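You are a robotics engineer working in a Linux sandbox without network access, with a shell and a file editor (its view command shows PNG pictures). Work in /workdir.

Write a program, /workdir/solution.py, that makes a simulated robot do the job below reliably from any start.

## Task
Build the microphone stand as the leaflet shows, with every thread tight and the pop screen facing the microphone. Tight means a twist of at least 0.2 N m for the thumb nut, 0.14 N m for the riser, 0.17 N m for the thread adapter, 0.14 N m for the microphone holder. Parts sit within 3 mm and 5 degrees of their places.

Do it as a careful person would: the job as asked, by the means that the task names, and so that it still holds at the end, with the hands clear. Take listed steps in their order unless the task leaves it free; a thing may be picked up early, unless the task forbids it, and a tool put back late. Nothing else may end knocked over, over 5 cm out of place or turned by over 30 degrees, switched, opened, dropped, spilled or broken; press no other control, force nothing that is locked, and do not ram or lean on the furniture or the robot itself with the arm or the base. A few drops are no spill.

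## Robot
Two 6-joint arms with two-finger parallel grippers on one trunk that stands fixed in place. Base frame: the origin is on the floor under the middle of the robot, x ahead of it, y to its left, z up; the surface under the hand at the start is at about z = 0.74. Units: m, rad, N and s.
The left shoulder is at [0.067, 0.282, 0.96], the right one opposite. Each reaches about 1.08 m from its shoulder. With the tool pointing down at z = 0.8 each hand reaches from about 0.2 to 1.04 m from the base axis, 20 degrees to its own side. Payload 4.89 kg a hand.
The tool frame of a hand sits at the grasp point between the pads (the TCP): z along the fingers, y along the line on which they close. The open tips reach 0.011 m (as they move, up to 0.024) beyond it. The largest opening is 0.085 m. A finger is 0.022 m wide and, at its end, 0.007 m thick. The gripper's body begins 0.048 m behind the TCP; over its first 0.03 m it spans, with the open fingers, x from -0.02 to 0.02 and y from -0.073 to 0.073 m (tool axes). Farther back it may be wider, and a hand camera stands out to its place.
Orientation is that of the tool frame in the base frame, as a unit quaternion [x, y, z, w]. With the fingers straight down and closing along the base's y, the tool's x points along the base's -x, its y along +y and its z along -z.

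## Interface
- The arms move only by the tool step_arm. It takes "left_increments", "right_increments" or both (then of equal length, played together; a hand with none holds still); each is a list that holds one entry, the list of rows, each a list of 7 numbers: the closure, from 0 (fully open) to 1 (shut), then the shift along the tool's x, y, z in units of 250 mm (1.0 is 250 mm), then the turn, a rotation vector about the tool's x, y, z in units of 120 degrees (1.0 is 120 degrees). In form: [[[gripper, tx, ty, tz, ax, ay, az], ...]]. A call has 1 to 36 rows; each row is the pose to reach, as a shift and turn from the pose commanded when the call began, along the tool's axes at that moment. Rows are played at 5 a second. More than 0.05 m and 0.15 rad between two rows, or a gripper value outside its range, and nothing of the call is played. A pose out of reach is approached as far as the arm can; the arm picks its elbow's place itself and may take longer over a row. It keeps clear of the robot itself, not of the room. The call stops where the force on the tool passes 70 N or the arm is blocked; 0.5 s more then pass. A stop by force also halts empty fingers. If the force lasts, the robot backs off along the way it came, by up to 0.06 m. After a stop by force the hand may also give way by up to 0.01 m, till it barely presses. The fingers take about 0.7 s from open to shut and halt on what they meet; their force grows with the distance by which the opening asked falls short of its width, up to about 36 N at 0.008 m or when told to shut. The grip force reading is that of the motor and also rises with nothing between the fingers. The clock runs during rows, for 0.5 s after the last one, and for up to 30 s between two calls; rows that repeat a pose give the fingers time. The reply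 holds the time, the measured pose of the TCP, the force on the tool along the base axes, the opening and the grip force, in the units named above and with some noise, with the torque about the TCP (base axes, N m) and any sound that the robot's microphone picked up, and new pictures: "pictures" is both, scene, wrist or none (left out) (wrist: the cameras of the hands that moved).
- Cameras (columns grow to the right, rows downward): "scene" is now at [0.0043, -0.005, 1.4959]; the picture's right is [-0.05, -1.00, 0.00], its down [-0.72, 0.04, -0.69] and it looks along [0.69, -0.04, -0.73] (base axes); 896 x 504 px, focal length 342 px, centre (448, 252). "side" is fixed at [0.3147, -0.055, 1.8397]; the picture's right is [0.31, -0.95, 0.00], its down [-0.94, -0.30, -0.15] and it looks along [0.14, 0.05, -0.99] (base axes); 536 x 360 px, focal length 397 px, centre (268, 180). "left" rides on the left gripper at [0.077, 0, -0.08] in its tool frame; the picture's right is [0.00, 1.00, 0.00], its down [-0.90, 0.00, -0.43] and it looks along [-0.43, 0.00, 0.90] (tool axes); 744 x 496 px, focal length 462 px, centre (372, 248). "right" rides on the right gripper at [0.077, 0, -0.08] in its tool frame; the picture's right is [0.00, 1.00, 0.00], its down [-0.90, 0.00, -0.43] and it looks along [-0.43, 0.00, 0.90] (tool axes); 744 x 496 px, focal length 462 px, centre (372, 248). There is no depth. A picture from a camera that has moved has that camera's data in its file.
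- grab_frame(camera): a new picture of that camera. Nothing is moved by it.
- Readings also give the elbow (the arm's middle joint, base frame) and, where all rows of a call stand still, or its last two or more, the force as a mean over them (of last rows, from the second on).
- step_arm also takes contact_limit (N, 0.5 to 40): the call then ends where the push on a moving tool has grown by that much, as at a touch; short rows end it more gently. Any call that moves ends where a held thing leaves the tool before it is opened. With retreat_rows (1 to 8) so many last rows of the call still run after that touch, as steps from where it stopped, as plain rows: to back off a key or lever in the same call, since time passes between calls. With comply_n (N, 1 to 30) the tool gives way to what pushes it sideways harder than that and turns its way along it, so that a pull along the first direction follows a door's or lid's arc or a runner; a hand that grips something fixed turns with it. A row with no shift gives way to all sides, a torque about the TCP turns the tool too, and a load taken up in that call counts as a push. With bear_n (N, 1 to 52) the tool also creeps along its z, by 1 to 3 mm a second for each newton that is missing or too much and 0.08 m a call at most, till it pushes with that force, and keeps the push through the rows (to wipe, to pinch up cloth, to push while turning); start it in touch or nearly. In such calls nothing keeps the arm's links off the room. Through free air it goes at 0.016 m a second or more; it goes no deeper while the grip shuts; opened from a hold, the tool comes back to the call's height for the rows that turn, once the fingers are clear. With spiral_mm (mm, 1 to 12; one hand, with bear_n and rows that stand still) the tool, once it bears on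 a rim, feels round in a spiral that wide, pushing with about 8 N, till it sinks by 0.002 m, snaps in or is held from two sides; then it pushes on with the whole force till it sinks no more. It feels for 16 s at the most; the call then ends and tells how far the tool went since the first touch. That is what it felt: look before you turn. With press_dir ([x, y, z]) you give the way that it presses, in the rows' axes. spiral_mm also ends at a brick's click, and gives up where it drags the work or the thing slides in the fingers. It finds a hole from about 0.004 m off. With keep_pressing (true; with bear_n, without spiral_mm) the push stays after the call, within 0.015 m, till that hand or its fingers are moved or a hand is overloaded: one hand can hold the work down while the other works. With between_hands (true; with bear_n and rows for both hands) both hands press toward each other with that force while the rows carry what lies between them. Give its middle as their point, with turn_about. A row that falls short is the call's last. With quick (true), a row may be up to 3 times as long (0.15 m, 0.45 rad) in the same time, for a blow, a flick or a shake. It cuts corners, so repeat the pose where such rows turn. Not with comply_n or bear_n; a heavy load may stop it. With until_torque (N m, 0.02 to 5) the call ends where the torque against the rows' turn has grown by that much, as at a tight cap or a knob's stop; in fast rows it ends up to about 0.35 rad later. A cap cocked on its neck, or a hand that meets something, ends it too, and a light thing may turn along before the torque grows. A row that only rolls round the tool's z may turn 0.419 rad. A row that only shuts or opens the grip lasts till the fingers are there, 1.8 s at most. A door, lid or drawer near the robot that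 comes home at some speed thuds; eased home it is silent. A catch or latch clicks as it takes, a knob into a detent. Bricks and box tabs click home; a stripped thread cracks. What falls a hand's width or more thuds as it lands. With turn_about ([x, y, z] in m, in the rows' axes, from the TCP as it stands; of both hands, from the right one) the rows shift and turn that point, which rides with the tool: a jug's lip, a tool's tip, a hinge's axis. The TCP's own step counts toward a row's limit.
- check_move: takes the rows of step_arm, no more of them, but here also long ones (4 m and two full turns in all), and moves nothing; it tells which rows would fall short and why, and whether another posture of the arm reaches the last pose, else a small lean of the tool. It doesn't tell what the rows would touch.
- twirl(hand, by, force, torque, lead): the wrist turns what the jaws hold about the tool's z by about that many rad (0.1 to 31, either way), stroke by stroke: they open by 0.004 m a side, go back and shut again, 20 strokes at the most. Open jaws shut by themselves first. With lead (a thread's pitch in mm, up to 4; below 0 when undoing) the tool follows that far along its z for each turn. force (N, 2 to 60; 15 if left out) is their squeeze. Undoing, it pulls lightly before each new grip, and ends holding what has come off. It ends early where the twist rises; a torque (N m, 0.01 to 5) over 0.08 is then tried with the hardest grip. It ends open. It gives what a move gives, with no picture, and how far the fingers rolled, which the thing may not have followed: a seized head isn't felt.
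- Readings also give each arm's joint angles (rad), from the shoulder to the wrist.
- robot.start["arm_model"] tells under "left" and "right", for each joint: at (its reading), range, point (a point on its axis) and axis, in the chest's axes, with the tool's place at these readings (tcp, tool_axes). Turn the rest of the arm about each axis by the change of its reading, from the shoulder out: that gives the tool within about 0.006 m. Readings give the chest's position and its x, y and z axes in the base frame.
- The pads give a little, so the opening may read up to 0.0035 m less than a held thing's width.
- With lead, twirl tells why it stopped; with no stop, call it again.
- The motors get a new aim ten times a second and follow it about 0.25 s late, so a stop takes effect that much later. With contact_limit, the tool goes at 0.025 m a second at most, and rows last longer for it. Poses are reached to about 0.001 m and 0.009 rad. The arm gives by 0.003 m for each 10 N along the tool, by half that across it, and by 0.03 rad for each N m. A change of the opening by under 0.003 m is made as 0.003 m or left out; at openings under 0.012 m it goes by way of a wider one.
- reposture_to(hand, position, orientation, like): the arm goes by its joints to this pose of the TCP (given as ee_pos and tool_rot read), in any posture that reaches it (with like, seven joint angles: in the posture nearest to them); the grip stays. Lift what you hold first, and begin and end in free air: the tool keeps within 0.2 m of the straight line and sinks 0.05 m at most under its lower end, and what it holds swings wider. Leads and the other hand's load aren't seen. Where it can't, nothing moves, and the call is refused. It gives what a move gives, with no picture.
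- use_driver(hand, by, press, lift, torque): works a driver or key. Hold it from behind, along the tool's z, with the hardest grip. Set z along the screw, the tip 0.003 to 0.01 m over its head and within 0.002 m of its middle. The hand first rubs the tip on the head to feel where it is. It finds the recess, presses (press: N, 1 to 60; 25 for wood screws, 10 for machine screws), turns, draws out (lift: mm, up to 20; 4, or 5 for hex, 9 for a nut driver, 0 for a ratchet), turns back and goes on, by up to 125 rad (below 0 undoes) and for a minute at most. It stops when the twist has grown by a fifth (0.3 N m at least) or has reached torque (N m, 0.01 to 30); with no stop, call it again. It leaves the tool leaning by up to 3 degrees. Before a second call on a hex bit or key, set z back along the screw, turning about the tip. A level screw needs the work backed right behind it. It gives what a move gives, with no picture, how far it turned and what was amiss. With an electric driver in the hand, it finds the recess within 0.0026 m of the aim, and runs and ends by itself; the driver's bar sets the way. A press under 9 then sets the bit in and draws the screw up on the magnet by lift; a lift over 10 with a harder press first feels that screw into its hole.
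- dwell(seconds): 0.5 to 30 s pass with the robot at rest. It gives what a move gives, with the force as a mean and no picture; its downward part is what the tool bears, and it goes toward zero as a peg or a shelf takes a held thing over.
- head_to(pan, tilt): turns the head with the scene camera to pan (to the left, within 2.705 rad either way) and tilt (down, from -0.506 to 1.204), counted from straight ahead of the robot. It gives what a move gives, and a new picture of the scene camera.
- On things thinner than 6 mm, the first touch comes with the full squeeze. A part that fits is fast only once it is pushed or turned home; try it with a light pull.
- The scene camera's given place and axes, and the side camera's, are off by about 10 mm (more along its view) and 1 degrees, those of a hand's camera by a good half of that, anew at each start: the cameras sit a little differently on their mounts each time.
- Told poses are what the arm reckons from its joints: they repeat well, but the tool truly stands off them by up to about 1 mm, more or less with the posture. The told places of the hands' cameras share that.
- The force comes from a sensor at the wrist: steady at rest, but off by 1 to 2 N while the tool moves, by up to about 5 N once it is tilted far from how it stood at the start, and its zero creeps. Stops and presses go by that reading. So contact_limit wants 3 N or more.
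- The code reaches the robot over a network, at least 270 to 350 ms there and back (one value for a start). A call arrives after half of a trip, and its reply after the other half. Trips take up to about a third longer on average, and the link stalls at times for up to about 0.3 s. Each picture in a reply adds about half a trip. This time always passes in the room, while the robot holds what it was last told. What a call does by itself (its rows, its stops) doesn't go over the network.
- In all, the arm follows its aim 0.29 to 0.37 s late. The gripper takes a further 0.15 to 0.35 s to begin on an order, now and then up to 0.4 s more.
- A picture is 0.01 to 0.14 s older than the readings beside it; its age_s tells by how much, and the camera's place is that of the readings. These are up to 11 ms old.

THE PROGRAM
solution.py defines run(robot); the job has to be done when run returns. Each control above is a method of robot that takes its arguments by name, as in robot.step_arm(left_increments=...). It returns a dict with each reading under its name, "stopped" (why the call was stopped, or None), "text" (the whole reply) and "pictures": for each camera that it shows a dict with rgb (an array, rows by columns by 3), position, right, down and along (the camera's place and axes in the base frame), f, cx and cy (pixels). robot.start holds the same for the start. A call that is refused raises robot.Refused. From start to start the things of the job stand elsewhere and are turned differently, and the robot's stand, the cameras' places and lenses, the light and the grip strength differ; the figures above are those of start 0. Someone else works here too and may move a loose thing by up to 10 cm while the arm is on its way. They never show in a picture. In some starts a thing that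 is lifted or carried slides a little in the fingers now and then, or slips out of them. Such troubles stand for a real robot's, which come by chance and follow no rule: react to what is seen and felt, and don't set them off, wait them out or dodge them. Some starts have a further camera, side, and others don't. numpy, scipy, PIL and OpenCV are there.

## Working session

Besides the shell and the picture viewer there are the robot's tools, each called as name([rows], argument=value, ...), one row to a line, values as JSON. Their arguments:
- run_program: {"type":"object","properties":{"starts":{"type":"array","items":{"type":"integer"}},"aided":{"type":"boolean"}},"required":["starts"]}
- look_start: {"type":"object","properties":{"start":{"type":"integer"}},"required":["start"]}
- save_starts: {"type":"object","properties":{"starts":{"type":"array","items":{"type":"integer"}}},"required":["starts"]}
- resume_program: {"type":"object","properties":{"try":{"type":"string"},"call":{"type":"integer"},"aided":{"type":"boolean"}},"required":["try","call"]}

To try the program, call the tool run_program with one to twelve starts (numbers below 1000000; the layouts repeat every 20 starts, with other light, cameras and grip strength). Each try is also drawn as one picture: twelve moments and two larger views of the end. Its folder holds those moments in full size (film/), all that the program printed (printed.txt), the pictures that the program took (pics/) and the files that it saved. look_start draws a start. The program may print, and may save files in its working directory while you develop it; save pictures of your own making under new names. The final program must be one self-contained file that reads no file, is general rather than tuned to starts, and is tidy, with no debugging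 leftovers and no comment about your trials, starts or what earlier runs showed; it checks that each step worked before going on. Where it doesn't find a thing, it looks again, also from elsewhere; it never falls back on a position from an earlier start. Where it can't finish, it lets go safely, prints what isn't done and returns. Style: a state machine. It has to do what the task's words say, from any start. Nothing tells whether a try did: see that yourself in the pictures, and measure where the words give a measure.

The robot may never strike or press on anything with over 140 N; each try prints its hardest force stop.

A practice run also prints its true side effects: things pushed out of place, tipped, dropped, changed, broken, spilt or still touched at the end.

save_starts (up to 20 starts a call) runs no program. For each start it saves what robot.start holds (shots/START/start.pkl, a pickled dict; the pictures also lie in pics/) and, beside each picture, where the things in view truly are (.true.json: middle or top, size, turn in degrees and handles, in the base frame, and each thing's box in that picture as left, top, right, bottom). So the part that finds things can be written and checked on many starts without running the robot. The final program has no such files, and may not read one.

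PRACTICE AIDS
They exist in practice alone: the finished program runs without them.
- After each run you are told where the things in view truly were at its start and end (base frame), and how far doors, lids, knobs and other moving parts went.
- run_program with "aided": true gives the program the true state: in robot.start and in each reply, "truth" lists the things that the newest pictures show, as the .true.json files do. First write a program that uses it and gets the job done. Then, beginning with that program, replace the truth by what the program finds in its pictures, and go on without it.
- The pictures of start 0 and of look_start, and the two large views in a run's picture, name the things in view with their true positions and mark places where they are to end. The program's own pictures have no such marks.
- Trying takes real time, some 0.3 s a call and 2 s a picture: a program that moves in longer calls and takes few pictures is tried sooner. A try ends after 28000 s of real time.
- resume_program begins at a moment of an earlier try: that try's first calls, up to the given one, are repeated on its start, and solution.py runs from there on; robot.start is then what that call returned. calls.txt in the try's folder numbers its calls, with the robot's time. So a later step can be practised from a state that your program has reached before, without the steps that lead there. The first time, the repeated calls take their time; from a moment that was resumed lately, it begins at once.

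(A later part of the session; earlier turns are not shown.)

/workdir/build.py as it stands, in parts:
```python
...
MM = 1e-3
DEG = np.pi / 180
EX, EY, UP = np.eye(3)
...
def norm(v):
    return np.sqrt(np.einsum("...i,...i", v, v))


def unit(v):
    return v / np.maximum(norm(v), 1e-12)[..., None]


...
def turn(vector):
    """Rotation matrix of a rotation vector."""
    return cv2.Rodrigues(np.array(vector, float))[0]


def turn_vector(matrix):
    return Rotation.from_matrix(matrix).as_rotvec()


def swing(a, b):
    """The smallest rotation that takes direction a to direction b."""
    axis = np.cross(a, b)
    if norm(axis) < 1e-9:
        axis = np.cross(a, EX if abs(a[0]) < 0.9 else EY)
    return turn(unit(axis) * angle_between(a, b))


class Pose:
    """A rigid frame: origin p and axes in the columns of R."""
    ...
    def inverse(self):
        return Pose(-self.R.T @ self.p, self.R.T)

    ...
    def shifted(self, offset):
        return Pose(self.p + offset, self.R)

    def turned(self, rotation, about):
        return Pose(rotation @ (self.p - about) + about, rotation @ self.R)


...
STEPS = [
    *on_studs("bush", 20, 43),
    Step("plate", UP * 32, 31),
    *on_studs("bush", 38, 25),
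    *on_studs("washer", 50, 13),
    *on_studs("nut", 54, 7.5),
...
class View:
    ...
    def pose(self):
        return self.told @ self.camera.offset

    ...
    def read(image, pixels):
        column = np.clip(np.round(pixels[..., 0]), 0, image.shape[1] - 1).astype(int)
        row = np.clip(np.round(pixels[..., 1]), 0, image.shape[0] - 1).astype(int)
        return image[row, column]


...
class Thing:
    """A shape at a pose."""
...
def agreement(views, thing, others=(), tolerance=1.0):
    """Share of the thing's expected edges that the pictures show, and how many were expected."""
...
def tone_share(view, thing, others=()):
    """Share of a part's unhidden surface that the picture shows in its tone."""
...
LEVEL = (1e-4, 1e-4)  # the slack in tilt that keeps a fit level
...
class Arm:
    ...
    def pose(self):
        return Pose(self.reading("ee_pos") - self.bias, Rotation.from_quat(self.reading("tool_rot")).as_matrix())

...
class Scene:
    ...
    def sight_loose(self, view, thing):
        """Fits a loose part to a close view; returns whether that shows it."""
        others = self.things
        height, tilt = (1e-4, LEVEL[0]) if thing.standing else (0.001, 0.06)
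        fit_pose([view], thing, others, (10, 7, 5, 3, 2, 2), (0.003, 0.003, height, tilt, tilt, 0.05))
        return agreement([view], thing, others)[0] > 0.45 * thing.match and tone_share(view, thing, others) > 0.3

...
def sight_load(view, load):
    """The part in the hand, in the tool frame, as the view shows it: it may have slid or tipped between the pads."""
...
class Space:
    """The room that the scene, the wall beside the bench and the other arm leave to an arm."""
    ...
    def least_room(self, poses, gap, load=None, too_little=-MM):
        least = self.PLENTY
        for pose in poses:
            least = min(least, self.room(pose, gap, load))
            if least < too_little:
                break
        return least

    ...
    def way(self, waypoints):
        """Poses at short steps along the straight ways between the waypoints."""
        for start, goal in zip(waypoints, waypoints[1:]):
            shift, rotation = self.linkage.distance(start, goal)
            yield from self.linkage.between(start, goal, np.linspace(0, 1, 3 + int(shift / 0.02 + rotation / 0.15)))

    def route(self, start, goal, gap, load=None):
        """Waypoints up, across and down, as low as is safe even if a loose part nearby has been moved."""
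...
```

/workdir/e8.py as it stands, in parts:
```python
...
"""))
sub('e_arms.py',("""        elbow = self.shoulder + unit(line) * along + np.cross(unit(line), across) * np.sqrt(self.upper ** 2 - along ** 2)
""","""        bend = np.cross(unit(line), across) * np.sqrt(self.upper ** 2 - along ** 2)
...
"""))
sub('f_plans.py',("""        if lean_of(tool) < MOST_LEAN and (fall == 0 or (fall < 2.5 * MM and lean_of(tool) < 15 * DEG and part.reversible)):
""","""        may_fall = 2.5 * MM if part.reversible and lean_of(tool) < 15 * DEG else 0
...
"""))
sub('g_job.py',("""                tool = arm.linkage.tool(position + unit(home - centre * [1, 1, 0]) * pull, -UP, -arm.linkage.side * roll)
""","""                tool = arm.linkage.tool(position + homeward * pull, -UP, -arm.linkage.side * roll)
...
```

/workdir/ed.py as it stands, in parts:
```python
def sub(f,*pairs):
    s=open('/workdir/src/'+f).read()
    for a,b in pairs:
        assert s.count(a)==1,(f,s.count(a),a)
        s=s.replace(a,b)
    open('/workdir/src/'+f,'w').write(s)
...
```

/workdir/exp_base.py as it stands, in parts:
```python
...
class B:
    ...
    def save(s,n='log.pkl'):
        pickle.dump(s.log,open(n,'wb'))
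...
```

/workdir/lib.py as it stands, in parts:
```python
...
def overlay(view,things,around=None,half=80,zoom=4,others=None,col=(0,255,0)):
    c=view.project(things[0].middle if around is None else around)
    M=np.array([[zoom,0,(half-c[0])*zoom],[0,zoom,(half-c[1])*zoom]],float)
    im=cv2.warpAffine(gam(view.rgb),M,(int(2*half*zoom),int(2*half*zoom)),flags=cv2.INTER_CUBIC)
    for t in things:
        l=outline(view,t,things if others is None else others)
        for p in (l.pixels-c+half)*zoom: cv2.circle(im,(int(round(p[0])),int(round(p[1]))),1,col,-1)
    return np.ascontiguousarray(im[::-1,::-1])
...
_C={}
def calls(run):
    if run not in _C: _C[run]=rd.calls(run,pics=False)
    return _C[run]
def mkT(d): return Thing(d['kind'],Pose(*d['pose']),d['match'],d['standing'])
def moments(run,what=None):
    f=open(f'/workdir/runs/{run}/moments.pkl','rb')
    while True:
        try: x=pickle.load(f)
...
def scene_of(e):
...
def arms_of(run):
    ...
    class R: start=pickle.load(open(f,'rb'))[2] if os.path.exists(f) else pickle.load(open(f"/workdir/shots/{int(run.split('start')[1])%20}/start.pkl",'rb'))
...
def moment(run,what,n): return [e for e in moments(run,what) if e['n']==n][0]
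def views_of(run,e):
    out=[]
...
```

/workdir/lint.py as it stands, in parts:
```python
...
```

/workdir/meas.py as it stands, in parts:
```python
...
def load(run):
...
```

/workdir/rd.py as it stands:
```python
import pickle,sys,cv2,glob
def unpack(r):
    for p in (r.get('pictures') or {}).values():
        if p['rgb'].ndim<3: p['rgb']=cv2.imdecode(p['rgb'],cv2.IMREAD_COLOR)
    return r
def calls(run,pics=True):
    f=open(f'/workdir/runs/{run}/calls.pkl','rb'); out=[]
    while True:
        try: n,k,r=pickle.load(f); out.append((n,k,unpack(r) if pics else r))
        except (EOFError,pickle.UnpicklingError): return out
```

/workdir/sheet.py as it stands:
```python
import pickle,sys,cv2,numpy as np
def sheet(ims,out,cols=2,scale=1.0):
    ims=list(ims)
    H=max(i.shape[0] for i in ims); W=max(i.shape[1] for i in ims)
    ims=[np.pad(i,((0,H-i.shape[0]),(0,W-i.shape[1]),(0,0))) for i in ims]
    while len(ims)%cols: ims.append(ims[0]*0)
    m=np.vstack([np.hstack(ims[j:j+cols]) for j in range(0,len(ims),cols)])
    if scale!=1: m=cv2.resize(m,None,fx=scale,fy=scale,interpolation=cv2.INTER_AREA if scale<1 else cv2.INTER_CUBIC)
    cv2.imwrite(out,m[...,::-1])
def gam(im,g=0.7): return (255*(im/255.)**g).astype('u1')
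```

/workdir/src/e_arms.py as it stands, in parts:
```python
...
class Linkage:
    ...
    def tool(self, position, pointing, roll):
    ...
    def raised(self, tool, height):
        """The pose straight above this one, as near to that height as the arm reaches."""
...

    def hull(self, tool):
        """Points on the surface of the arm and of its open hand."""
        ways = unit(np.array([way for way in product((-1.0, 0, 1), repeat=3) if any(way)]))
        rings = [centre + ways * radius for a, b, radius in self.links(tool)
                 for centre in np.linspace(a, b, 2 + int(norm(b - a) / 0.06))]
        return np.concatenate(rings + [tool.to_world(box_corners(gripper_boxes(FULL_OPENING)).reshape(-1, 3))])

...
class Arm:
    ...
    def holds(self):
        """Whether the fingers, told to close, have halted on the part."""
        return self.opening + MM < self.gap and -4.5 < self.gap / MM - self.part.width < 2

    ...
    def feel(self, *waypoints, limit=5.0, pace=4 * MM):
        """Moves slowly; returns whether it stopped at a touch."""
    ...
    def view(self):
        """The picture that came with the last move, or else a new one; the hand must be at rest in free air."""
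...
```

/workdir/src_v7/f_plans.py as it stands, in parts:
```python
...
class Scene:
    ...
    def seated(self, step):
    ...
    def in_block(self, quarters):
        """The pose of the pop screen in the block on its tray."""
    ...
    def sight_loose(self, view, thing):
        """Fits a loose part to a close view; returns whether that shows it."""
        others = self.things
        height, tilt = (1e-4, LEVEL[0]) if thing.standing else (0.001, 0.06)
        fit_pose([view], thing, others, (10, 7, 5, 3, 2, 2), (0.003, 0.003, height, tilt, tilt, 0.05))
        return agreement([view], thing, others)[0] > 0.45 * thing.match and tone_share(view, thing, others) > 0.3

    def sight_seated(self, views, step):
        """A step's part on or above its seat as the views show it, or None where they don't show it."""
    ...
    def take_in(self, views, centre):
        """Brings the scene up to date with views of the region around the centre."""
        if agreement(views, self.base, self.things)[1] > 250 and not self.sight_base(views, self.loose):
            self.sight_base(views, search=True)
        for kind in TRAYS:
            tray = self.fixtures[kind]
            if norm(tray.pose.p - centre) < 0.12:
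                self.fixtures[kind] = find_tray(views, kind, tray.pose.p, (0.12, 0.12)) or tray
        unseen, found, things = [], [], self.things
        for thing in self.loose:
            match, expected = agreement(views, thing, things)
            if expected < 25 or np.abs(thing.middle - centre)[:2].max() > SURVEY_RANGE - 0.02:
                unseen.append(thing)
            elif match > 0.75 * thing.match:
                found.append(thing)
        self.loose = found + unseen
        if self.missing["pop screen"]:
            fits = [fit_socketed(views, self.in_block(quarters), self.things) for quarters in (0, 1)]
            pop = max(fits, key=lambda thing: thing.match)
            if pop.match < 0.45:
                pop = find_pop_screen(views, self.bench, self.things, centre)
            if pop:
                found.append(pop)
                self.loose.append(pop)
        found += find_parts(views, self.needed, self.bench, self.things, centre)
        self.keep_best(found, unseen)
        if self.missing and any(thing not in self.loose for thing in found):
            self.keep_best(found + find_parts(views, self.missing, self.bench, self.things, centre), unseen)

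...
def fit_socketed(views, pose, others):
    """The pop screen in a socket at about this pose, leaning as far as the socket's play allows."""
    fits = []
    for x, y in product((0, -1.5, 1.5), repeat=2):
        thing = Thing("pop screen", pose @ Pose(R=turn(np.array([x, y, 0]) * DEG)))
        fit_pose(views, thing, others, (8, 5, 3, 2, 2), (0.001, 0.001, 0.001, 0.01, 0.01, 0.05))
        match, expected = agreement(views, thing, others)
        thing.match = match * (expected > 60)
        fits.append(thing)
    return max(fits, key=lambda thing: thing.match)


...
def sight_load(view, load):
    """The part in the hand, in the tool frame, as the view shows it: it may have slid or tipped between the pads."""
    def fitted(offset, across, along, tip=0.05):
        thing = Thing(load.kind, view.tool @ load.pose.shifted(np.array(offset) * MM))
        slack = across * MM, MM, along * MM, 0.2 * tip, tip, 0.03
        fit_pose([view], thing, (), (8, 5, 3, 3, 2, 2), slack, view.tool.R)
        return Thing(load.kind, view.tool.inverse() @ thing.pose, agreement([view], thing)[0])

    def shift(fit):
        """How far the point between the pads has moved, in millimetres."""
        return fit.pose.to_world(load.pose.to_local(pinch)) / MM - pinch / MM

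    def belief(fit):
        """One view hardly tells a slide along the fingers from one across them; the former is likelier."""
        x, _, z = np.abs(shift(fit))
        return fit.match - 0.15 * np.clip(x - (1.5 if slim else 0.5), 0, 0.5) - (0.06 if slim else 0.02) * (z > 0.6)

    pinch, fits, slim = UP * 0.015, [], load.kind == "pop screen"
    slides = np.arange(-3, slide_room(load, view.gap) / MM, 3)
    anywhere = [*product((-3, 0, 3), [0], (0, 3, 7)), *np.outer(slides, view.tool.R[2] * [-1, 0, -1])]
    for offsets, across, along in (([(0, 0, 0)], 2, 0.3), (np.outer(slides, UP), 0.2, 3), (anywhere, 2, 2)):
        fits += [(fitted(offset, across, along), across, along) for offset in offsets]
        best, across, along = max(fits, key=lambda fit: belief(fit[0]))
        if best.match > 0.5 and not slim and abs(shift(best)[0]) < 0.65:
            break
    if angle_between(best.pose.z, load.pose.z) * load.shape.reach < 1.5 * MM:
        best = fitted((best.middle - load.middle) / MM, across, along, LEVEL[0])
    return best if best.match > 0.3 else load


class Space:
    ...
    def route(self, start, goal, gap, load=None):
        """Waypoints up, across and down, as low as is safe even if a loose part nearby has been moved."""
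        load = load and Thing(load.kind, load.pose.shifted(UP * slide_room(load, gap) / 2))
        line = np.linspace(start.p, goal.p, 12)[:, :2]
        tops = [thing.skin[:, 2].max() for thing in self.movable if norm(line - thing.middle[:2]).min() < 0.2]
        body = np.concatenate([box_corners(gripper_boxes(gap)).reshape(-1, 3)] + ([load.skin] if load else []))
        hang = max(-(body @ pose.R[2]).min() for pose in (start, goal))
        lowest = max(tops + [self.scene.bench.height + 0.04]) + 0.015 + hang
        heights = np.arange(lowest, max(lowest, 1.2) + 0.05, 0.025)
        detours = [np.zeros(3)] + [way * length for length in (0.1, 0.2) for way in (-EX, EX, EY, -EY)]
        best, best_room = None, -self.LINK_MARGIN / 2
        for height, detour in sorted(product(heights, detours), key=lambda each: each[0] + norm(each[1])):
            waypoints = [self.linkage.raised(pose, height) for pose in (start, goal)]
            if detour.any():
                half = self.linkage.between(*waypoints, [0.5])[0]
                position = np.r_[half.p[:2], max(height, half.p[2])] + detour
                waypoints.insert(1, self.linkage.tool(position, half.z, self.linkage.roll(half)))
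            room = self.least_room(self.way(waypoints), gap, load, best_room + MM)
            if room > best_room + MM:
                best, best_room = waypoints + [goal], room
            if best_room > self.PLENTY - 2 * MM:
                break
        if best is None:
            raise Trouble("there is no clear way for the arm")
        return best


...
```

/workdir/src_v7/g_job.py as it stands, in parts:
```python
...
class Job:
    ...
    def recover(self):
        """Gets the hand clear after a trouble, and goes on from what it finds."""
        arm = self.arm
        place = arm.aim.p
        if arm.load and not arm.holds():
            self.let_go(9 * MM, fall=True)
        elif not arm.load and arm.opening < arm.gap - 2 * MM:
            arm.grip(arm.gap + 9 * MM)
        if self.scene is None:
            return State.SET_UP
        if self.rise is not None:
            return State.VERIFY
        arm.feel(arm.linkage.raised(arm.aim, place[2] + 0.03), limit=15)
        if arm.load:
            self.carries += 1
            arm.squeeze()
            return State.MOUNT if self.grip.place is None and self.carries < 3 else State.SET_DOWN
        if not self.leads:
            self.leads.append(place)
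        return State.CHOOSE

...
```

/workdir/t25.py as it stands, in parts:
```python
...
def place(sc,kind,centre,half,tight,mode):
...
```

View /workdir/v.png

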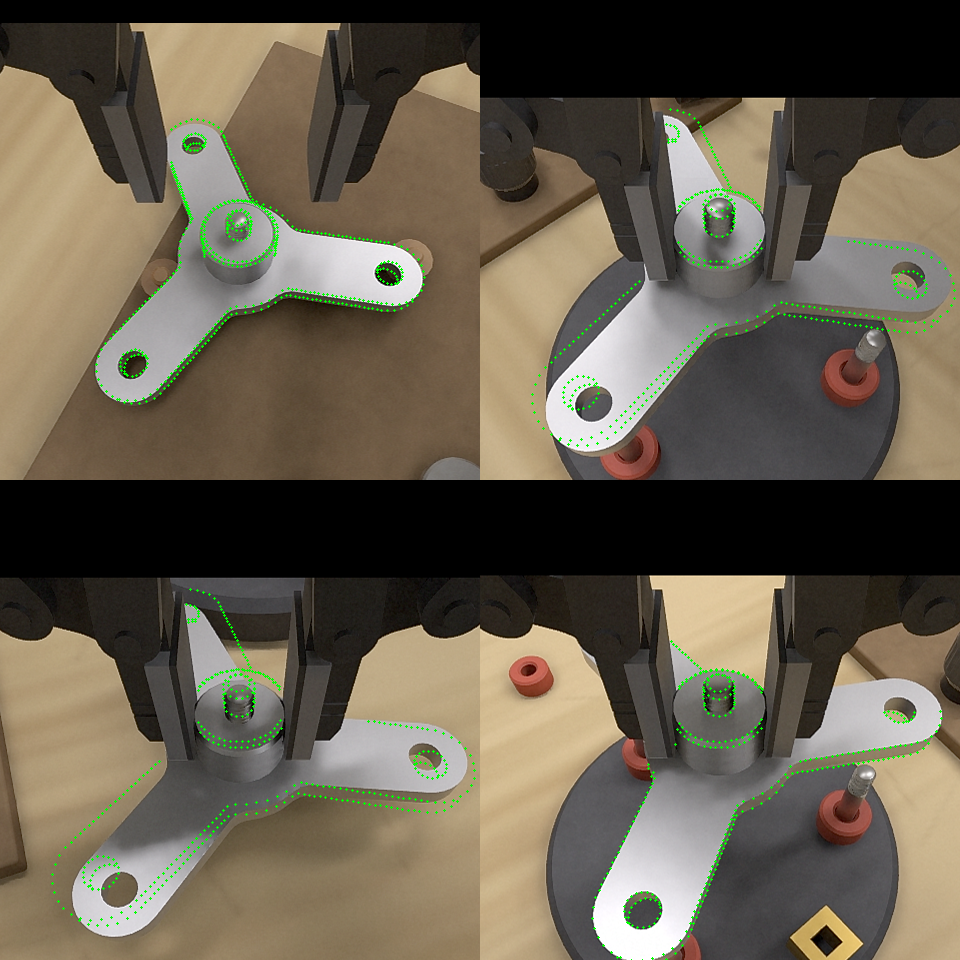

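```bash
cd /workdir && sed -n "58,85p" runs/035_start116/log.txt | cut -c1-200; echo; sed -n "428,462p" runs/035_start114/log.txt | cut -c1-200; cat > t55.py <<'E'
from lib import *
ims=[]
for run,n in (('035_start116',70),('035_start114',441)):
    e=[e for e in moments(run,'sight_loose') if e['n']<=n][-1]
    v=views_of(run,e)[0]; t=mkT(e['thing']); sc=scene_of(e)
    sc.loose=[x for x in sc.loose if norm(x.middle-t.middle)>1e-3]
    sc.sight_loose(v,t)
    print(run,e['n'],t.pose.p,t.pose.tilt/DEG)
    ims.append(overlay(v,[t],half=120 if n==70 else 240,zoom=2 if n==70 else 1))
    for k in range(e['n'],n+1):
        c=calls(run)[k]; r=c[2]; h=e['views'][0]['hand']
        print(k,c[0],r.get('stopped'),np.array(r[h+'_ee_pos'])*1e3,r[h+'_force'],r[h+'_finger_gap'],r[h+'_grip_force'])
import PIL.Image as I
I.fromarray(np.concatenate(ims,1)).save('v.png')
E
OMP_NUM_THREADS=1 python3 t55.py
```

```text
   feel False [-0.2  0.1  0.2] [0.2 0.1 0. ] gap 26
#62 t297 VERIFY l 3:plate 
   base True  [-0.1  0.2 -0. ] 0.07 m 0.91
   seated [-0.2 -0.  -0. ] m 0.9 tone 0.99 col [0. 0.]
#63 t299 PICK l 4:bush 
   plan bus:S0@0.562,0.389/85 cost 0.3 lean 0 roll -0.8 open 31 tip 3.0 
   loose True [-0.1  0.4 -0. ] 0.0 m 0.9 of 0.85 tone 1.0
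!! #70 TROUBLE in pick: the fingers didn't close on the bush
#70 t327 RECOVER l 4:bush try 2
#71 t331 SEARCH l 4:bush try 2
   base True  [-0.3  0.1  0.2] -0.0 m 0.94
   survey 0.56,0.39 3 new  | gone  | missing {}
#76 t347 PICK l 4:bush try 3
   plan bus:S0@0.552,0.299/84 cost 0.3 lean 0 roll 1.1 open 31 tip 3.0 
   loose True [-0.   0.2  0. ] 0.0 m 0.85 of 0.84 tone 0.99
   feel False [ 0.5 -0.   0.5] [ 0.1  0.6 -0.4] gap 20
#82 t370 MOUNT l 4:bush try 3
   base True  [ 0.4  0.2 -0.6] -0.03 m 0.86
   load [ 0.1 -0.   0. ] tilt [-0.  0.  0.] m 0.74  at [-0.1 -0.  27.2] 
   feel False [ 0.3 -0.2  0.5] [0.8 0.4 0.3] gap 20
   feel False [-0.2  0.1  1.3] [-3.8  1.5  4.3] gap 21
#86 t384 VERIFY l 4:bush try 3
   base True  [-0.2 -0.1  0.2] 0.12 m 0.86
   seated [-0.1 -0.   0.9] m 0.83 tone 0.9 col [-0.3  0. ]
#87 t386 PICK l 5:bush 
   plan bus:S0@0.562,0.390/85 cost 0.1 lean 0 roll -0.8 open 31 tip 3.0 
   loose True [ 0.1 -0.  -0. ] 0.0 m 0.89 of 0.85 tone 0.98
   feel False [ 0.1  0.3 -0.2] [-0.2  0.3 -0.7] gap 20

   feel False [0.7 0.7 0.3] [-1.   0.5  1.1] gap 50
   feel False [-0.2 -0.1 -0.1] [-0.7  0.3  0.4] gap 50
#435 t2318 VERIFY r 18:windscreen 
   base True  [0.3 0.4 0.1] -0.02 m 0.91
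   seated [-0.1  0.   0.4] m 0.93 tone 0.93 col [ 0.2 -0.3]
#436 t2320 PICK r 19:pop screen 
   plan pop:0@0.600,-0.251/87 cost 0.4 lean 0 roll 0.1 open 20 tip 210.0 
   loose True [-0.3  0.3  0.1] 0.22 m 0.41 of 0.87 tone 0.73
   feel True [ 0.4  0.5 18.7] [-1.4  0.7  1.9] gap 20
!! #441 TROUBLE in pick: the fingers met something on their way to the pop screen
#441 t2334 RECOVER r 19:pop screen try 2
#442 t2337 SEARCH r 19:pop screen try 2
   base True  [-0.1  0.1  0.7] 0.17 m 0.85
   survey 0.60,-0.25 3 new pop:2@0.597,-0.248/75 | gone pop:0@0.600,-0.251/87 | missing {}
#447 t2356 PICK r 19:pop screen try 3
   plan pop:2@0.597,-0.248/75 cost 0.4 lean 2 roll -1.5 open 20 tip 210.0 
   loose True [ 0.3 -0.1 -0.2] 0.03 m 0.89 of 0.75 tone 0.83
   grip -1.5 6.0 39.4 [ 0.8 -0.   0.4] [-1.2  0.   0.7]
   feel False [ 0.7 -0.3  0.2] [-1.6  0.7  1.2] gap 6
   feel False [ 0.8 -0.2 -0.2] [-1.   0.4 -0.6] gap 6
#454 t2380 MOUNT r 19:pop screen try 3
   base True  [ 0.  -0.3 -0.5] 0.08 m 0.87
   load [ 1.5  0.2 -0. ] tilt [-0.  -0.  -0.1] m 0.7  at [  0.3   0.2 234.8] 
   feel False [ 0.5 -1.  -0.1] [-0.9  0.5  0.7] gap 6
   feel False [ 0.3 -0.1  0.1] [-0.3 -0.7  0.8] gap 6
#458 t2394 VERIFY r 19:pop screen try 3
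   base True  [ 0.1  0.1 -0.1] -0.02 m 0.86
   lean [-0.2 -0.1 -0.6] []
   seated [ 0.5 -0.4  0. ] m 0.71 tone 0.9 col [-0.2 -0.3]
#459 t2396 FINISH r  
END t2406 20
035_start116 66 [0.56 0.39 0.75] 1.3772012572326584e-05
66 step_arm None [563.1 389.8 805.5] [0.4, 0.0, 0.3] 0.0307 0.0
67 step_arm None [562.3 389.7 776.5] [1.1, 0.0, 0.5] 0.0307 0.2
68 step_arm None [562.5 389.7 776.8] [0.7, 0.5, 0.0] 0.0195 6.5
69 step_arm None [562.4 389.7 776.8] [0.5, 0.3, 0.1] 0.0314 0.0
70 step_arm None [562.1 389.4 805.2] [-0.3, -0.2, -0.3] 0.0314 0.1
035_start114 439 [ 0.6  -0.25  0.75] 0.27043422959858826
439 step_arm None [ 599.6 -252.  1025.4] [-1.4, 1.1, 0.6] 0.0204 0.0
440 step_arm stopped in row 12 (right hand): the force on the tool changed by as much as was asked; the commanded pose now lies on the row's line, as far along as the tool got [ 600.5 -249.9 1002.5] [-1.4, 0.7, 1.9] 0.0204 0.2
441 step_arm None [ 600.6 -250.7 1025.6] [-1.5, 0.7, 0.1] 0.0204 0.0
```

View /workdir/v.png

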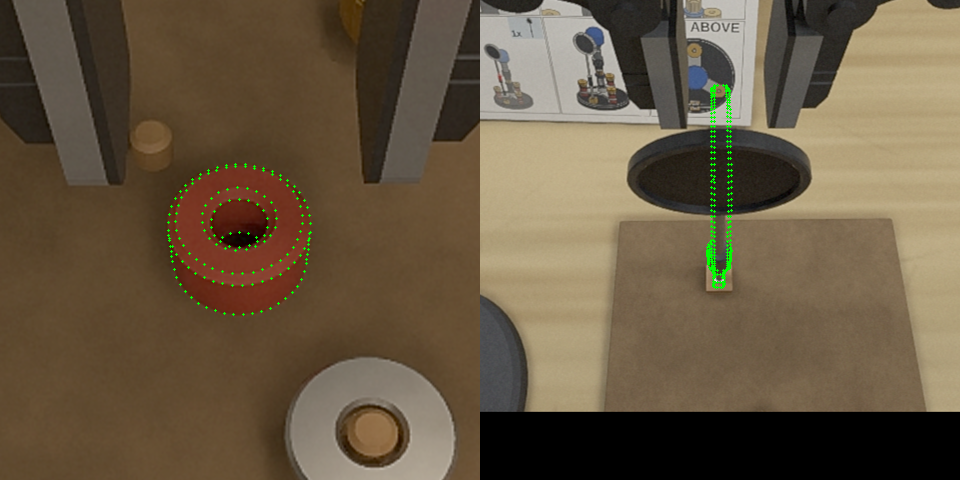

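```bash
cd /workdir && grep -h -A1 "plan pop" runs/0[123]*_start*/log.txt | grep -E "plan|loose" | paste - - | awk '{print $2, $0}' | sed -E 's/^(pop:S?[0-9]+)@.*loose (True|False).* m ([0-9.]+) of ([0-9.]+).*/\3 \4 \1 \2/' | sort -n | head -30 | cut -c1-100 | column -c 160; cat > t56.py <<'E'
from lib import *
import collections
G=[]
for run in [r.split('/')[-2] for r in glob.glob('runs/03[0-9]_start*/calls.pkl')+glob.glob('runs/026_start*/calls.pkl')]:
    cs=calls(run)
    for c in cs[1:]:
        if c[0]!='step_arm': continue
        for h in ('left','right'):
            rows=c[1].get(h+'_increments')
            if rows:
                o=(1-rows[0][-1][0])*85.2
                if abs(o-18.5)<.05: G.append((c[2][h+'_finger_gap']*1e3-o,c[2][h+'_grip_force'],'left the' in (c[2].get('stopped') or '')))
    _C.clear() if '_C' in globals() else None
G=np.array(G); print(len(G))
for lo in np.arange(-1,4,.25):
    s=G[(G[:,0]>=lo)&(G[:,0]<lo+.25)]
    if len(s): print(lo,len(s),'force',s[:,1].min(),s[:,1].max(),'left',s[:,2].sum())
E
OMP_NUM_THREADS=1 python3 t56.py
```

```text
809
-0.5 2 force 0.0 0.1 left 2.0
-0.25 2 force 0.0 0.1 left 2.0
0.25 2 force 0.1 19.3 left 1.0
1.0 13 force 5.9 7.8 left 0.0
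1.25 31 force 4.1 8.0 left 0.0
1.5 95 force 4.6 9.9 left 1.0
1.75 173 force 4.0 9.7 left 1.0
2.0 107 force 3.6 10.8 left 1.0
2.25 78 force 4.5 12.8 left 0.0
2.5 69 force 6.6 17.2 left 0.0
2.75 22 force 6.4 13.0 left 0.0
3.0 134 force 2.9 17.8 left 1.0
3.25 24 force 10.5 15.4 left 0.0
3.5 50 force 0.0 20.4 left 1.0bash: column: command not found
```

```bash
cd /workdir && grep -h -A1 "plan pop" runs/0[123]*_start*/log.txt | grep -E "plan|loose" | paste - - | grep loose | sed -E 's/^ +plan (pop:S?[0-9]+)@.*loose (True|False).* m ([0-9.]+) of ([0-9.]+).*/\3 \4 \1 \2/' | sort -n | head -40 | cut -c1-60 | paste - - - -; grep -h -A1 "plan pop" runs/0[123]*_start*/log.txt | grep -c loose; sed -n '/^def find_pop_screen/,/^def /p' src/d_parts.py
```

```text
0.26 0.6 pop:S0 False	0.37 0.81 pop:2 True	0.41 0.5 pop:0 False	0.41 0.87 pop:0 True
0.45 0.75 pop:0 True	0.51 0.42 pop:2 True	0.62 0.61 pop:0 True	0.64 0.68 pop:0 True
0.64 0.69 pop:0 True	0.65 0.42 pop:2 True	0.65 0.61 pop:2 True	0.65 0.71 pop:0 True
0.66 0.62 pop:0 True	0.66 0.63 pop:0 True	0.66 0.68 pop:0 True	0.66 0.68 pop:0 True
0.66 0.69 pop:0 True	0.66 0.7 pop:0 True	0.66 0.72 pop:0 True	0.67 0.68 pop:0 True
0.67 0.69 pop:0 True	0.67 0.72 pop:0 True	0.67 0.83 pop:3 True	0.68 0.57 pop:2 True
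0.68 0.67 pop:0 True	0.68 0.7 pop:2 True	0.69 0.61 pop:0 True	0.69 0.71 pop:84 True
0.7 0.5 pop:2 True	0.7 0.61 pop:0 True	0.7 0.62 pop:0 True	0.7 0.63 pop:0 True
0.7 0.7 pop:2 True	0.71 0.61 pop:0 True	0.71 0.62 pop:0 True	0.71 0.67 pop:0 True
0.71 0.7 pop:2 True	0.72 0.67 pop:0 True	0.72 0.68 pop:0 True	0.72 0.69 pop:2 True
201
def find_pop_screen(views, bench, known, centre):
    """The pop screen, however it lies or leans around the centre, or None. It is traced from its sleeve."""
    evidence = [Evidence(view, bench, known) for view in views]
    floor, free = floor_around(centre, bench, known)
    points = floor[:, :, None] + np.outer(np.arange(6, 90, 4) * MM, UP)
    strength = tone_strength(evidence, "grey", points) ** 2
    strength = (cv2.GaussianBlur(strength, (0, 0), 1.7) - cv2.GaussianBlur(strength, (0, 0), 6)) * free[..., None]
    directions = np.array([level(yaw) * np.sin(tilt) + UP * np.cos(tilt) for tilt in np.arange(0, 112, 2) * DEG
                           for yaw in np.linspace(0, 2 * np.pi, 1 + int(180 * np.sin(tilt)), endpoint=False)])
    stems = []
    while len(stems) < 16 and strength.max() > 0.15:
        sleeve = points[np.unravel_index(strength.argmax(), strength.shape)]
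        strength *= norm(points - sleeve) > 8 * MM
        scores = stem_scores(views, sleeve, directions)
        stems.append((scores.max(), sleeve, directions[scores.argmax()]))
    fits = []
    for _, sleeve, direction in sorted(stems, key=lambda stem: -stem[0])[:3]:
        poses = [Pose(sleeve - direction * (SLEEVE_HEIGHT + along * MM), swing(UP, direction)) for along in (-7, 7)]
        if direction[2] > 0.6:
            poses.append(Pose([*sleeve[:2], bench.height + TRAY_HEIGHT]))
        for pose, roll in product(poses, np.arange(0, 180, 22.5) * DEG):
            thing = Thing("pop screen", pose @ Pose(R=turn(UP * roll)))
            fit_pose(views, thing, known, (10, 8, 6, 4, 3, 2), (0.01,) * 3 + (0.3,) * 3)
            thing.match = agreement(views, thing, known)[0]
            fits.append(thing)
    return max((thing for thing in fits if thing.match > 0.45), key=lambda thing: thing.match, default=None)
```

```bash
cd /workdir && cp -r src src_v8pre && cat ed.py && cat > e9.py <<'E'
from ed import *
sub('e_arms.py',
('''    def hull(self, tool):''','''    def within_reach(self, tool):
        """The pose, drawn a little toward the shoulder where the arm is stretched too far for it."""
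        inward = unit((self.shoulder - tool.p) * [1, 1, 0])
        return next(filter(self.links, (tool.shifted(inward * pull) for pull in np.arange(0, 0.05, 2 * MM))), tool)

    def hull(self, tool):'''),
('return self.opening + MM < self.gap and','return self.opening + 0.7 * MM < self.gap and'))
sub('f_plans.py',
('''            waypoints = [self.linkage.raised(pose, height) for pose in (start, goal)]''',
 '''            waypoints = [self.linkage.raised(self.linkage.within_reach(pose), height) for pose in (start, goal)]'''),
('''        return agreement([view], thing, others)[0] > 0.45 * thing.match and tone_share(view, thing, others) > 0.3''',
 '''        least = 0.5 if thing.kind == "pop screen" else 0.45 * thing.match
        return agreement([view], thing, others)[0] > least and tone_share(view, thing, others) > 0.3'''),
('''            fits = [fit_socketed(views, self.in_block(quarters), self.things) for quarters in (0, 1)]
            pop = max(fits, key=lambda thing: thing.match)
''','''            sockets = [self.in_block(0), self.in_block(1)] + [self.seated(STEPS[-1]).pose] * (len(self.needed) == 1)
            pop = max((fit_socketed(views, pose, self.things) for pose in sockets), key=lambda thing: thing.match)
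'''),
('''    for x, y in product((0, -1.5, 1.5), repeat=2):
        thing = Thing("pop screen", pose @ Pose(R=turn(np.array([x, y, 0]) * DEG)))''',
'''    for x, y in product((0, -1.2, 1.2, -2.4, 2.4), repeat=2):
        thing = Thing("pop screen", pose @ Pose().turned(turn(np.array([x, y, 0]) * DEG), UP * 8 * MM))'''),
('''    def fitted(offset, across, along, tip=0.05):
        thing = Thing(load.kind, view.tool @ load.pose.shifted(np.array(offset) * MM))
''','''    def fitted(start, across, along, tip=0.05):
        thing = Thing(load.kind, view.tool @ start)
'''),
('''    for offsets, across, along in (([(0, 0, 0)], 2, 0.3), (np.outer(slides, UP), 0.2, 3), (anywhere, 2, 2)):
        fits += [(fitted(offset, across, along), across, along) for offset in offsets]
''','''    spins = (0, -4, 4, -8, 8) if load.kind == "plate" else (0,)
    for offsets, turns, across, along in (([(0, 0, 0)], [0], 2, 0.3), (np.outer(slides, UP), [0], 0.2, 3),
                                          (anywhere, spins, 2, 2)):
        moves = [Pose(np.array(offset) * MM, turn(UP * spin * DEG)) for offset, spin in product(offsets, turns)]
        fits += [(fitted(move @ load.pose, across, along), across, along) for move in moves]
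'''),
('''        best = fitted((best.middle - load.middle) / MM, across, along, LEVEL[0])''',
 '''        best = fitted(best.pose.turned(swing(best.pose.z, load.pose.z), best.middle), across, along, LEVEL[0])'''))
sub('g_job.py',
('''        arm.feel(arm.linkage.raised(arm.aim, place[2] + 0.03), limit=15)''',
 '''        arm.feel(arm.linkage.within_reach(arm.aim.shifted(UP * 0.03)), limit=15)'''))
E
python3 e9.py && python3 lint.py; cat > t57.py <<'E'
from lib import *
import lib
for run in sorted(r.split('/')[-2] for r in glob.glob('runs/035_start*/moments.pkl')):
    for e in moments(run,'sight_seated'):
        if e['scene']['done']!=19: continue
        sc=scene_of(e); vs=views_of(run,e); seat=sc.seated(STEPS[19]).pose
        t0=time.time(); t=sc.sight_seated(vs,STEPS[19])
        print(run,e['n'],len(vs),f'{time.time()-t0:.1f}s',t and (turn_vector(seat.R.T@t.pose.R)/DEG,(t.pose.p-seat.p)*1e3,round(t.match,2)),flush=True)
    lib._C.clear()
E
OMP_NUM_THREADS=1 python3 t57.py
```

```text
def sub(f,*pairs):
    s=open('/workdir/src/'+f).read()
    for a,b in pairs:
        assert s.count(a)==1,(f,s.count(a),a)
        s=s.replace(a,b)
    open('/workdir/src/'+f,'w').write(s)
def between(f,a,b,new):
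    s=open('/workdir/src/'+f).read()
    assert s.count(a)==1,(f,s.count(a),a)
    i=s.index(a); j=s.index(b,i+1) if b else len(s)
    open('/workdir/src/'+f,'w').write(s[:i]+new+s[j:])
once []
sides {'spacing'}
035_start1030 411 1 11.8s (array([1.03, 0.09, 0.63]), array([0.7 , 0.6 , 0.36]), np.float64(0.71))
035_start1030 424 1 14.6s (array([-2.49,  0.15, -0.06]), array([0.9, 0.5, 0.3]), np.float64(0.72))
035_start1030 437 1 13.1s (array([-0.06,  0.12, -0.04]), array([0.57, 0.2 , 0.04]), np.float64(0.74))
035_start1035 328 1 11.2s (array([ 0.02, -0.03, -0.21]), array([0.43, 0.45, 0.06]), np.float64(0.81))
035_start1069 297 1 11.6s (array([-0.83,  2.54,  0.03]), array([-0.33, -0.37, -0.02]), np.float64(0.87))
035_start1069 310 1 12.3s (array([-2.35, -0.02,  0.04]), array([-0.06, -0.31,  0.31]), np.float64(0.79))
035_start1069 323 1 11.9s (array([-0.07, -0.06, -0.09]), array([-0.1 , -0.01,  0.16]), np.float64(0.79))
035_start1073 475 1 12.0s (array([-0.18, -0.02,  0.11]), array([0.71, 0.49, 0.21]), np.float64(0.86))
035_start1098 310 1 10.5s (array([-0.1 , -0.06,  0.9 ]), array([-0.06, -0.46,  0.09]), np.float64(0.71))
035_start1107 312 1 11.1s (array([ 0.94, -2.4 ,  0.23]), array([ 0.01, -0.46,  0.12]), np.float64(0.65))
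035_start1107 326 1 10.9s (array([-1.38, -0.  , -0.04]), array([-0.16, -0.42, -0.11]), np.float64(0.67))
035_start1107 339 1 10.3s (array([-0.22,  0.02, -0.19]), array([-0.19, -0.27, -0.15]), np.float64(0.67))
035_start1114 332 1 8.2s (array([-0.16, -1.11,  0.63]), array([ 0.45, -0.73, -0.29]), np.float64(0.76))
035_start114 459 1 8.1s (array([-0.18, -0.1 , -0.55]), array([ 0.49, -0.42,  0.02]), np.float64(0.71))
035_start116 333 1 9.0s (array([-0.25,  2.07,  0.2 ]), array([-0.13, -0.61,  0.44]), np.float64(0.8))
035_start116 347 1 10.0s (array([-0.35,  0.04,  0.07]), array([-0.22, -0.65,  0.19]), np.float64(0.7))
035_start121 362 1 9.6s (array([-1.01, -2.57, -0.28]), array([-0.43, -0.34, -0.3 ]), np.float64(0.69))
035_start121 375 1 14.7s (array([ 2.5 , -0.07,  0.21]), array([-0.27, -0.47,  0.2 ]), np.float64(0.74))
035_start121 376 2 26.5s (array([ 2.32, -0.03,  0.35]), array([-0.41,  0.03,  0.53]), np.float64(0.71))
035_start121 377 2 26.1s (array([2.26, 0.01, 0.29]), array([-0.25,  0.35,  0.22]), np.float64(0.72))
035_start414 350 1 10.0s (array([0.76, 2.29, 0.11]), array([-0.36, -0.11,  0.37]), np.float64(0.74))
035_start414 363 1 12.4s (array([-2.57, -0.03, -0.01]), array([-0.73,  0.05,  0.17]), np.float64(0.75))
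035_start414 364 2 24.2s (array([-2.51, -0.  ,  0.05]), array([-0.46, -0.08,  0.6 ]), np.float64(0.73))
035_start414 377 1 12.1s (array([-0.11, -0.01,  0.1 ]), array([-0.33,  0.06,  0.01]), np.float64(0.75))
```

```bash
cd /workdir && cat > t58.py <<'E'
from lib import *
import lib
old={}
exec(''.join(open(f).read() for f in sorted(glob.glob('/workdir/src_v8pre/*.py'))),old)
k=int(sys.argv[1]); N=0
for run in sorted(r.split('/')[-2] for r in glob.glob('runs/035_start*/moments.pkl'))[k::2]:
    for e in moments(run,'sight_load'):
        v=views_of(run,e)[0]; t=mkT(e['thing'])
        t0=time.time(); a=sight_load(v,t); dt=time.time()-t0
        b=old['sight_load'](v,t); N+=1
        d=(a.pose.p-b.pose.p)*1e3; ang=turn_vector(a.pose.R@b.pose.R.T)/DEG
        if norm(d)>.15 or norm(ang)>.4: print(run,e['n'],t.kind,d,ang,round(a.match,2),round(b.match,2),f'{dt:.1f}s',flush=True)
    lib._C.clear()
print(N)
E
(OMP_NUM_THREADS=1 timeout 560 python3 t58.py 0 > o1.txt 2>&1 &  OMP_NUM_THREADS=1 timeout 560 python3 t58.py 1 > o2.txt 2>&1; wait); cat o1.txt o2.txt
```

```text
035_start1073 322 riser [ 0.  0. -0.] [0.4  0.01 0.48] 0.78 0.78 0.0s
035_start1073 366 riser [ 0.   -0.03 -0.  ] [-0.27 -0.    0.3 ] 0.79 0.78 0.0s
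035_start1107 282 microphone [ 0.01  0.   -0.  ] [0.05 0.   0.46] 0.76 0.76 0.0s
035_start114 97 plate [-0.13 -0.07  1.48] [ 0.   -0.   -4.17] 0.82 0.0 2.7s
035_start114 102 plate [-0.12 -0.08  1.4 ] [ 0.  -0.  -4.3] 0.82 0.0 2.7s
035_start114 107 plate [-0.1  -0.08  1.32] [ 0.   -0.   -4.38] 0.83 0.0 2.8s
035_start114 112 plate [-0.07 -0.06  3.88] [ 0.   -0.   -5.53] 0.77 0.0 3.0s
141
035_start116 293 microphone [-0.02 -0.   -0.  ] [-0.06  0.   -0.6 ] 0.69 0.68 0.0s
137
```

```bash
cd /workdir && cat t51.py t52.py; grep -n "TROUBLE" runs/035_start1022/log.txt | head -3; grep -n -B8 -m1 "TROUBLE" runs/035_start1022/log.txt | cut -c1-160
```

```text
from lib import *
def explain(space,tool,gap,load=None):
    links=space.linkage.links(tool)
    if links is None: return 'unreachable'
    return f"roll {space.linkage.roll(tool):.2f} hand {space.box_room(tool,gripper_boxes(gap),space.MARGINS)*1e3:.0f} links {[round((segment_distance(a,b,space.high)-r)*1e3) for a,b,r in links]} low {min(min(a[2],b[2])-r for a,b,r in links):.3f} wall {space.wall-max(max(a[1],b[1])+r for a,b,r in links):.2f}"
if __name__=='__main__':
    run='035_start1022'; e=moment(run,'set_down',188); sc=scene_of(e); arms=arms_of(run); arm=arms[1]
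    aim=Pose(*e['aim']); load=mkT(e['load']); place=Pose(*e['grip']['place']); sp=Space(sc,arm)
    goal=(place@load.pose.inverse()).shifted(UP*.03)
    print(aim.p*1e3,aim.z,goal.p*1e3,goal.z)
    for h in np.arange(.8,1.25,.05):
        print(round(h,2),explain(sp,arm.linkage.raised(aim,h),e['gap']),'|',explain(sp,arm.linkage.raised(goal,h),e['gap']))
    for h in (.86,.95):
        for p in sp.way([arm.linkage.raised(aim,h),arm.linkage.raised(goal,h)]): print(h,p.p*1e3,explain(sp,p,e['gap']))
from t51 import *
run='035_start121'; arms=arms_of(run)
es=[e for e in moments(run,'choose') if e['n']>=425][:5]
for e in es:
    sc=scene_of(e); arm=arms[e['hand']=='right']; aim=Pose(*e['aim']); sp=Space(sc,arm)
    print(e['n'],e['hand'],aim.p*1e3,aim.z,explain(sp,aim,e['gap']))
C=calls(run)
for n in range(425,441):
    r=C[n][2]; print(n,C[n][0],[k for k in C[n][1] if 'incr' in k],np.array(r['left_ee_pos'])*1e3,np.array(r['right_ee_pos'])*1e3,r['stopped'])
print(sc.bench)
ims=[]
for e in list(moments(run,'sight_seated'))[-4:]:
    sc=scene_of(e); V=views_of(run,e); seen=sc.sight_seated(V,STEPS[-1]); seat=sc.seated(STEPS[-1])
    print(e['n'],len(V),(seen.pose.p-seat.pose.p)*1e3,turn_vector(seat.pose.R.T@seen.pose.R)/DEG,agreement(V,seen,sc.things))
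    im=gam(V[-1].rgb).copy()
    for p in outline(V[-1],seen,sc.things).pixels: cv2.circle(im,(int(round(p[0])),int(round(p[1]))),1,(0,255,0),-1)
    ims.append(im[::-1,::-1])
sheet(ims,'v.png')
197:!! #188 TROUBLE in set_down: there is no clear way for the arm
202:!! #190 TROUBLE in set_down: there is no clear way for the arm
207:!! #192 TROUBLE in set_down: there is no clear way for the arm
189-   base True  [-0.1  0.3  0.3] 0.02 m 0.89
190-   seated [ 0.  -0.   0.3] m 0.8 tone 0.85 col [-0.2  0.3]
191-#182 t1027 PICK r 12:nut 
192-   plan nut:89@0.635,0.374/85 cost 4.6 lean 21 roll -0.9 open 41 tip 15.8 -> 0.45,-0.01 tilt 90
193-   loose True [0.8 0.8 0.1] 0.55 m 0.74 of 0.85 tone 0.98
194-   grip 19.0 26.9 35.3 [-0.  -0.4  0.5] [ 0.2 -0.2  1.4]
195-   feel False [ 0.3 -0.2 -0. ] [ 0.4 -0.2 -0.3] gap 27
196-#188 t1048 SET_DOWN r 12:nut 
197:!! #188 TROUBLE in set_down: there is no clear way for the arm
```

```bash
cd /workdir && cat > t59.py <<'E'
from t51 import *
run='035_start1022'; e=moment(run,'set_down',188); sc=scene_of(e); arms=arms_of(run); arm=arms[1]
aim=Pose(*e['aim']); load=mkT(e['load']); place=Pose(*e['grip']['place']); sp=Space(sc,arm)
goal=(place@load.pose.inverse()).shifted(UP*.03)
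def show(sp,aim,goal,gap,load=None):
    t0=time.time()
    try: w=sp.route(aim,goal,gap,load); print(aim.p*1e3,'->',[np.round(p.p*1e3).tolist() for p in w],'room',sp.least_room(sp.way(w[:-1]),gap,load)*1e3,round(time.time()-t0,1))
    except Trouble as t: print(aim.p*1e3,t)
show(sp,aim,goal,e['gap'],load)
for k in range(4):
    aim=arm.linkage.within_reach(aim.shifted(UP*.03)); show(sp,aim,goal,e['gap'],load)
run='035_start121'; arms=arms_of(run)
e=[e for e in moments(run,'choose') if e['n']>=433][0]
sc=scene_of(e); arm=arms[1]; sp=Space(sc,arm); show(sp,Pose(*e['aim']),arm.park,e['gap'])
E
OMP_NUM_THREADS=1 python3 t59.py
```

```text
[635.61 374.18 802.52] -> [[634.0, 373.0, 817.0], [453.0, -8.0, 837.0], [453.0, -8.0, 803.0]] room 12.0 0.1
[633.26 370.94 832.52] -> [[633.0, 371.0, 837.0], [453.0, -8.0, 837.0], [453.0, -8.0, 803.0]] room 12.0 0.1
[632.09 369.32 862.52] -> [[632.0, 369.0, 863.0], [453.0, -8.0, 837.0], [453.0, -8.0, 803.0]] room 12.0 0.1
[628.57 364.46 892.52] -> [[629.0, 364.0, 893.0], [453.0, -8.0, 837.0], [453.0, -8.0, 803.0]] room 12.0 0.1
[625.05 359.6  922.52] -> [[625.0, 360.0, 923.0], [453.0, -8.0, 837.0], [453.0, -8.0, 803.0]] room 12.0 0.1
[ 863.25 -129.82 1039.82] -> [[861.0, -131.0, 1040.0], [300.0, -320.0, 1200.0], [300.0, -320.0, 1200.0]] room 12.0 0.1
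```

```bash
cd /workdir && rm -rf src_v8pre && cp -r src src_v8 && cat src/*.py > solution.py && cp solution.py final_v8.py && python3 -m py_compile solution.py && python3 lint.py && awk 'length>120' solution.py | wc -l && grep -nE "open\(|pickle|truth|print\(" solution.py
```

```text
once []
sides {'spacing'}
0
2145:                print(f"{state.name.lower()}: {trouble}")
2259:                print(f"no {self.step.kind} is to be seen")
2562:                print(f"finish: {trouble}")
2564:        print("not mounted: " + ", ".join(step.kind for step in left) if left else "the stand is built")
```

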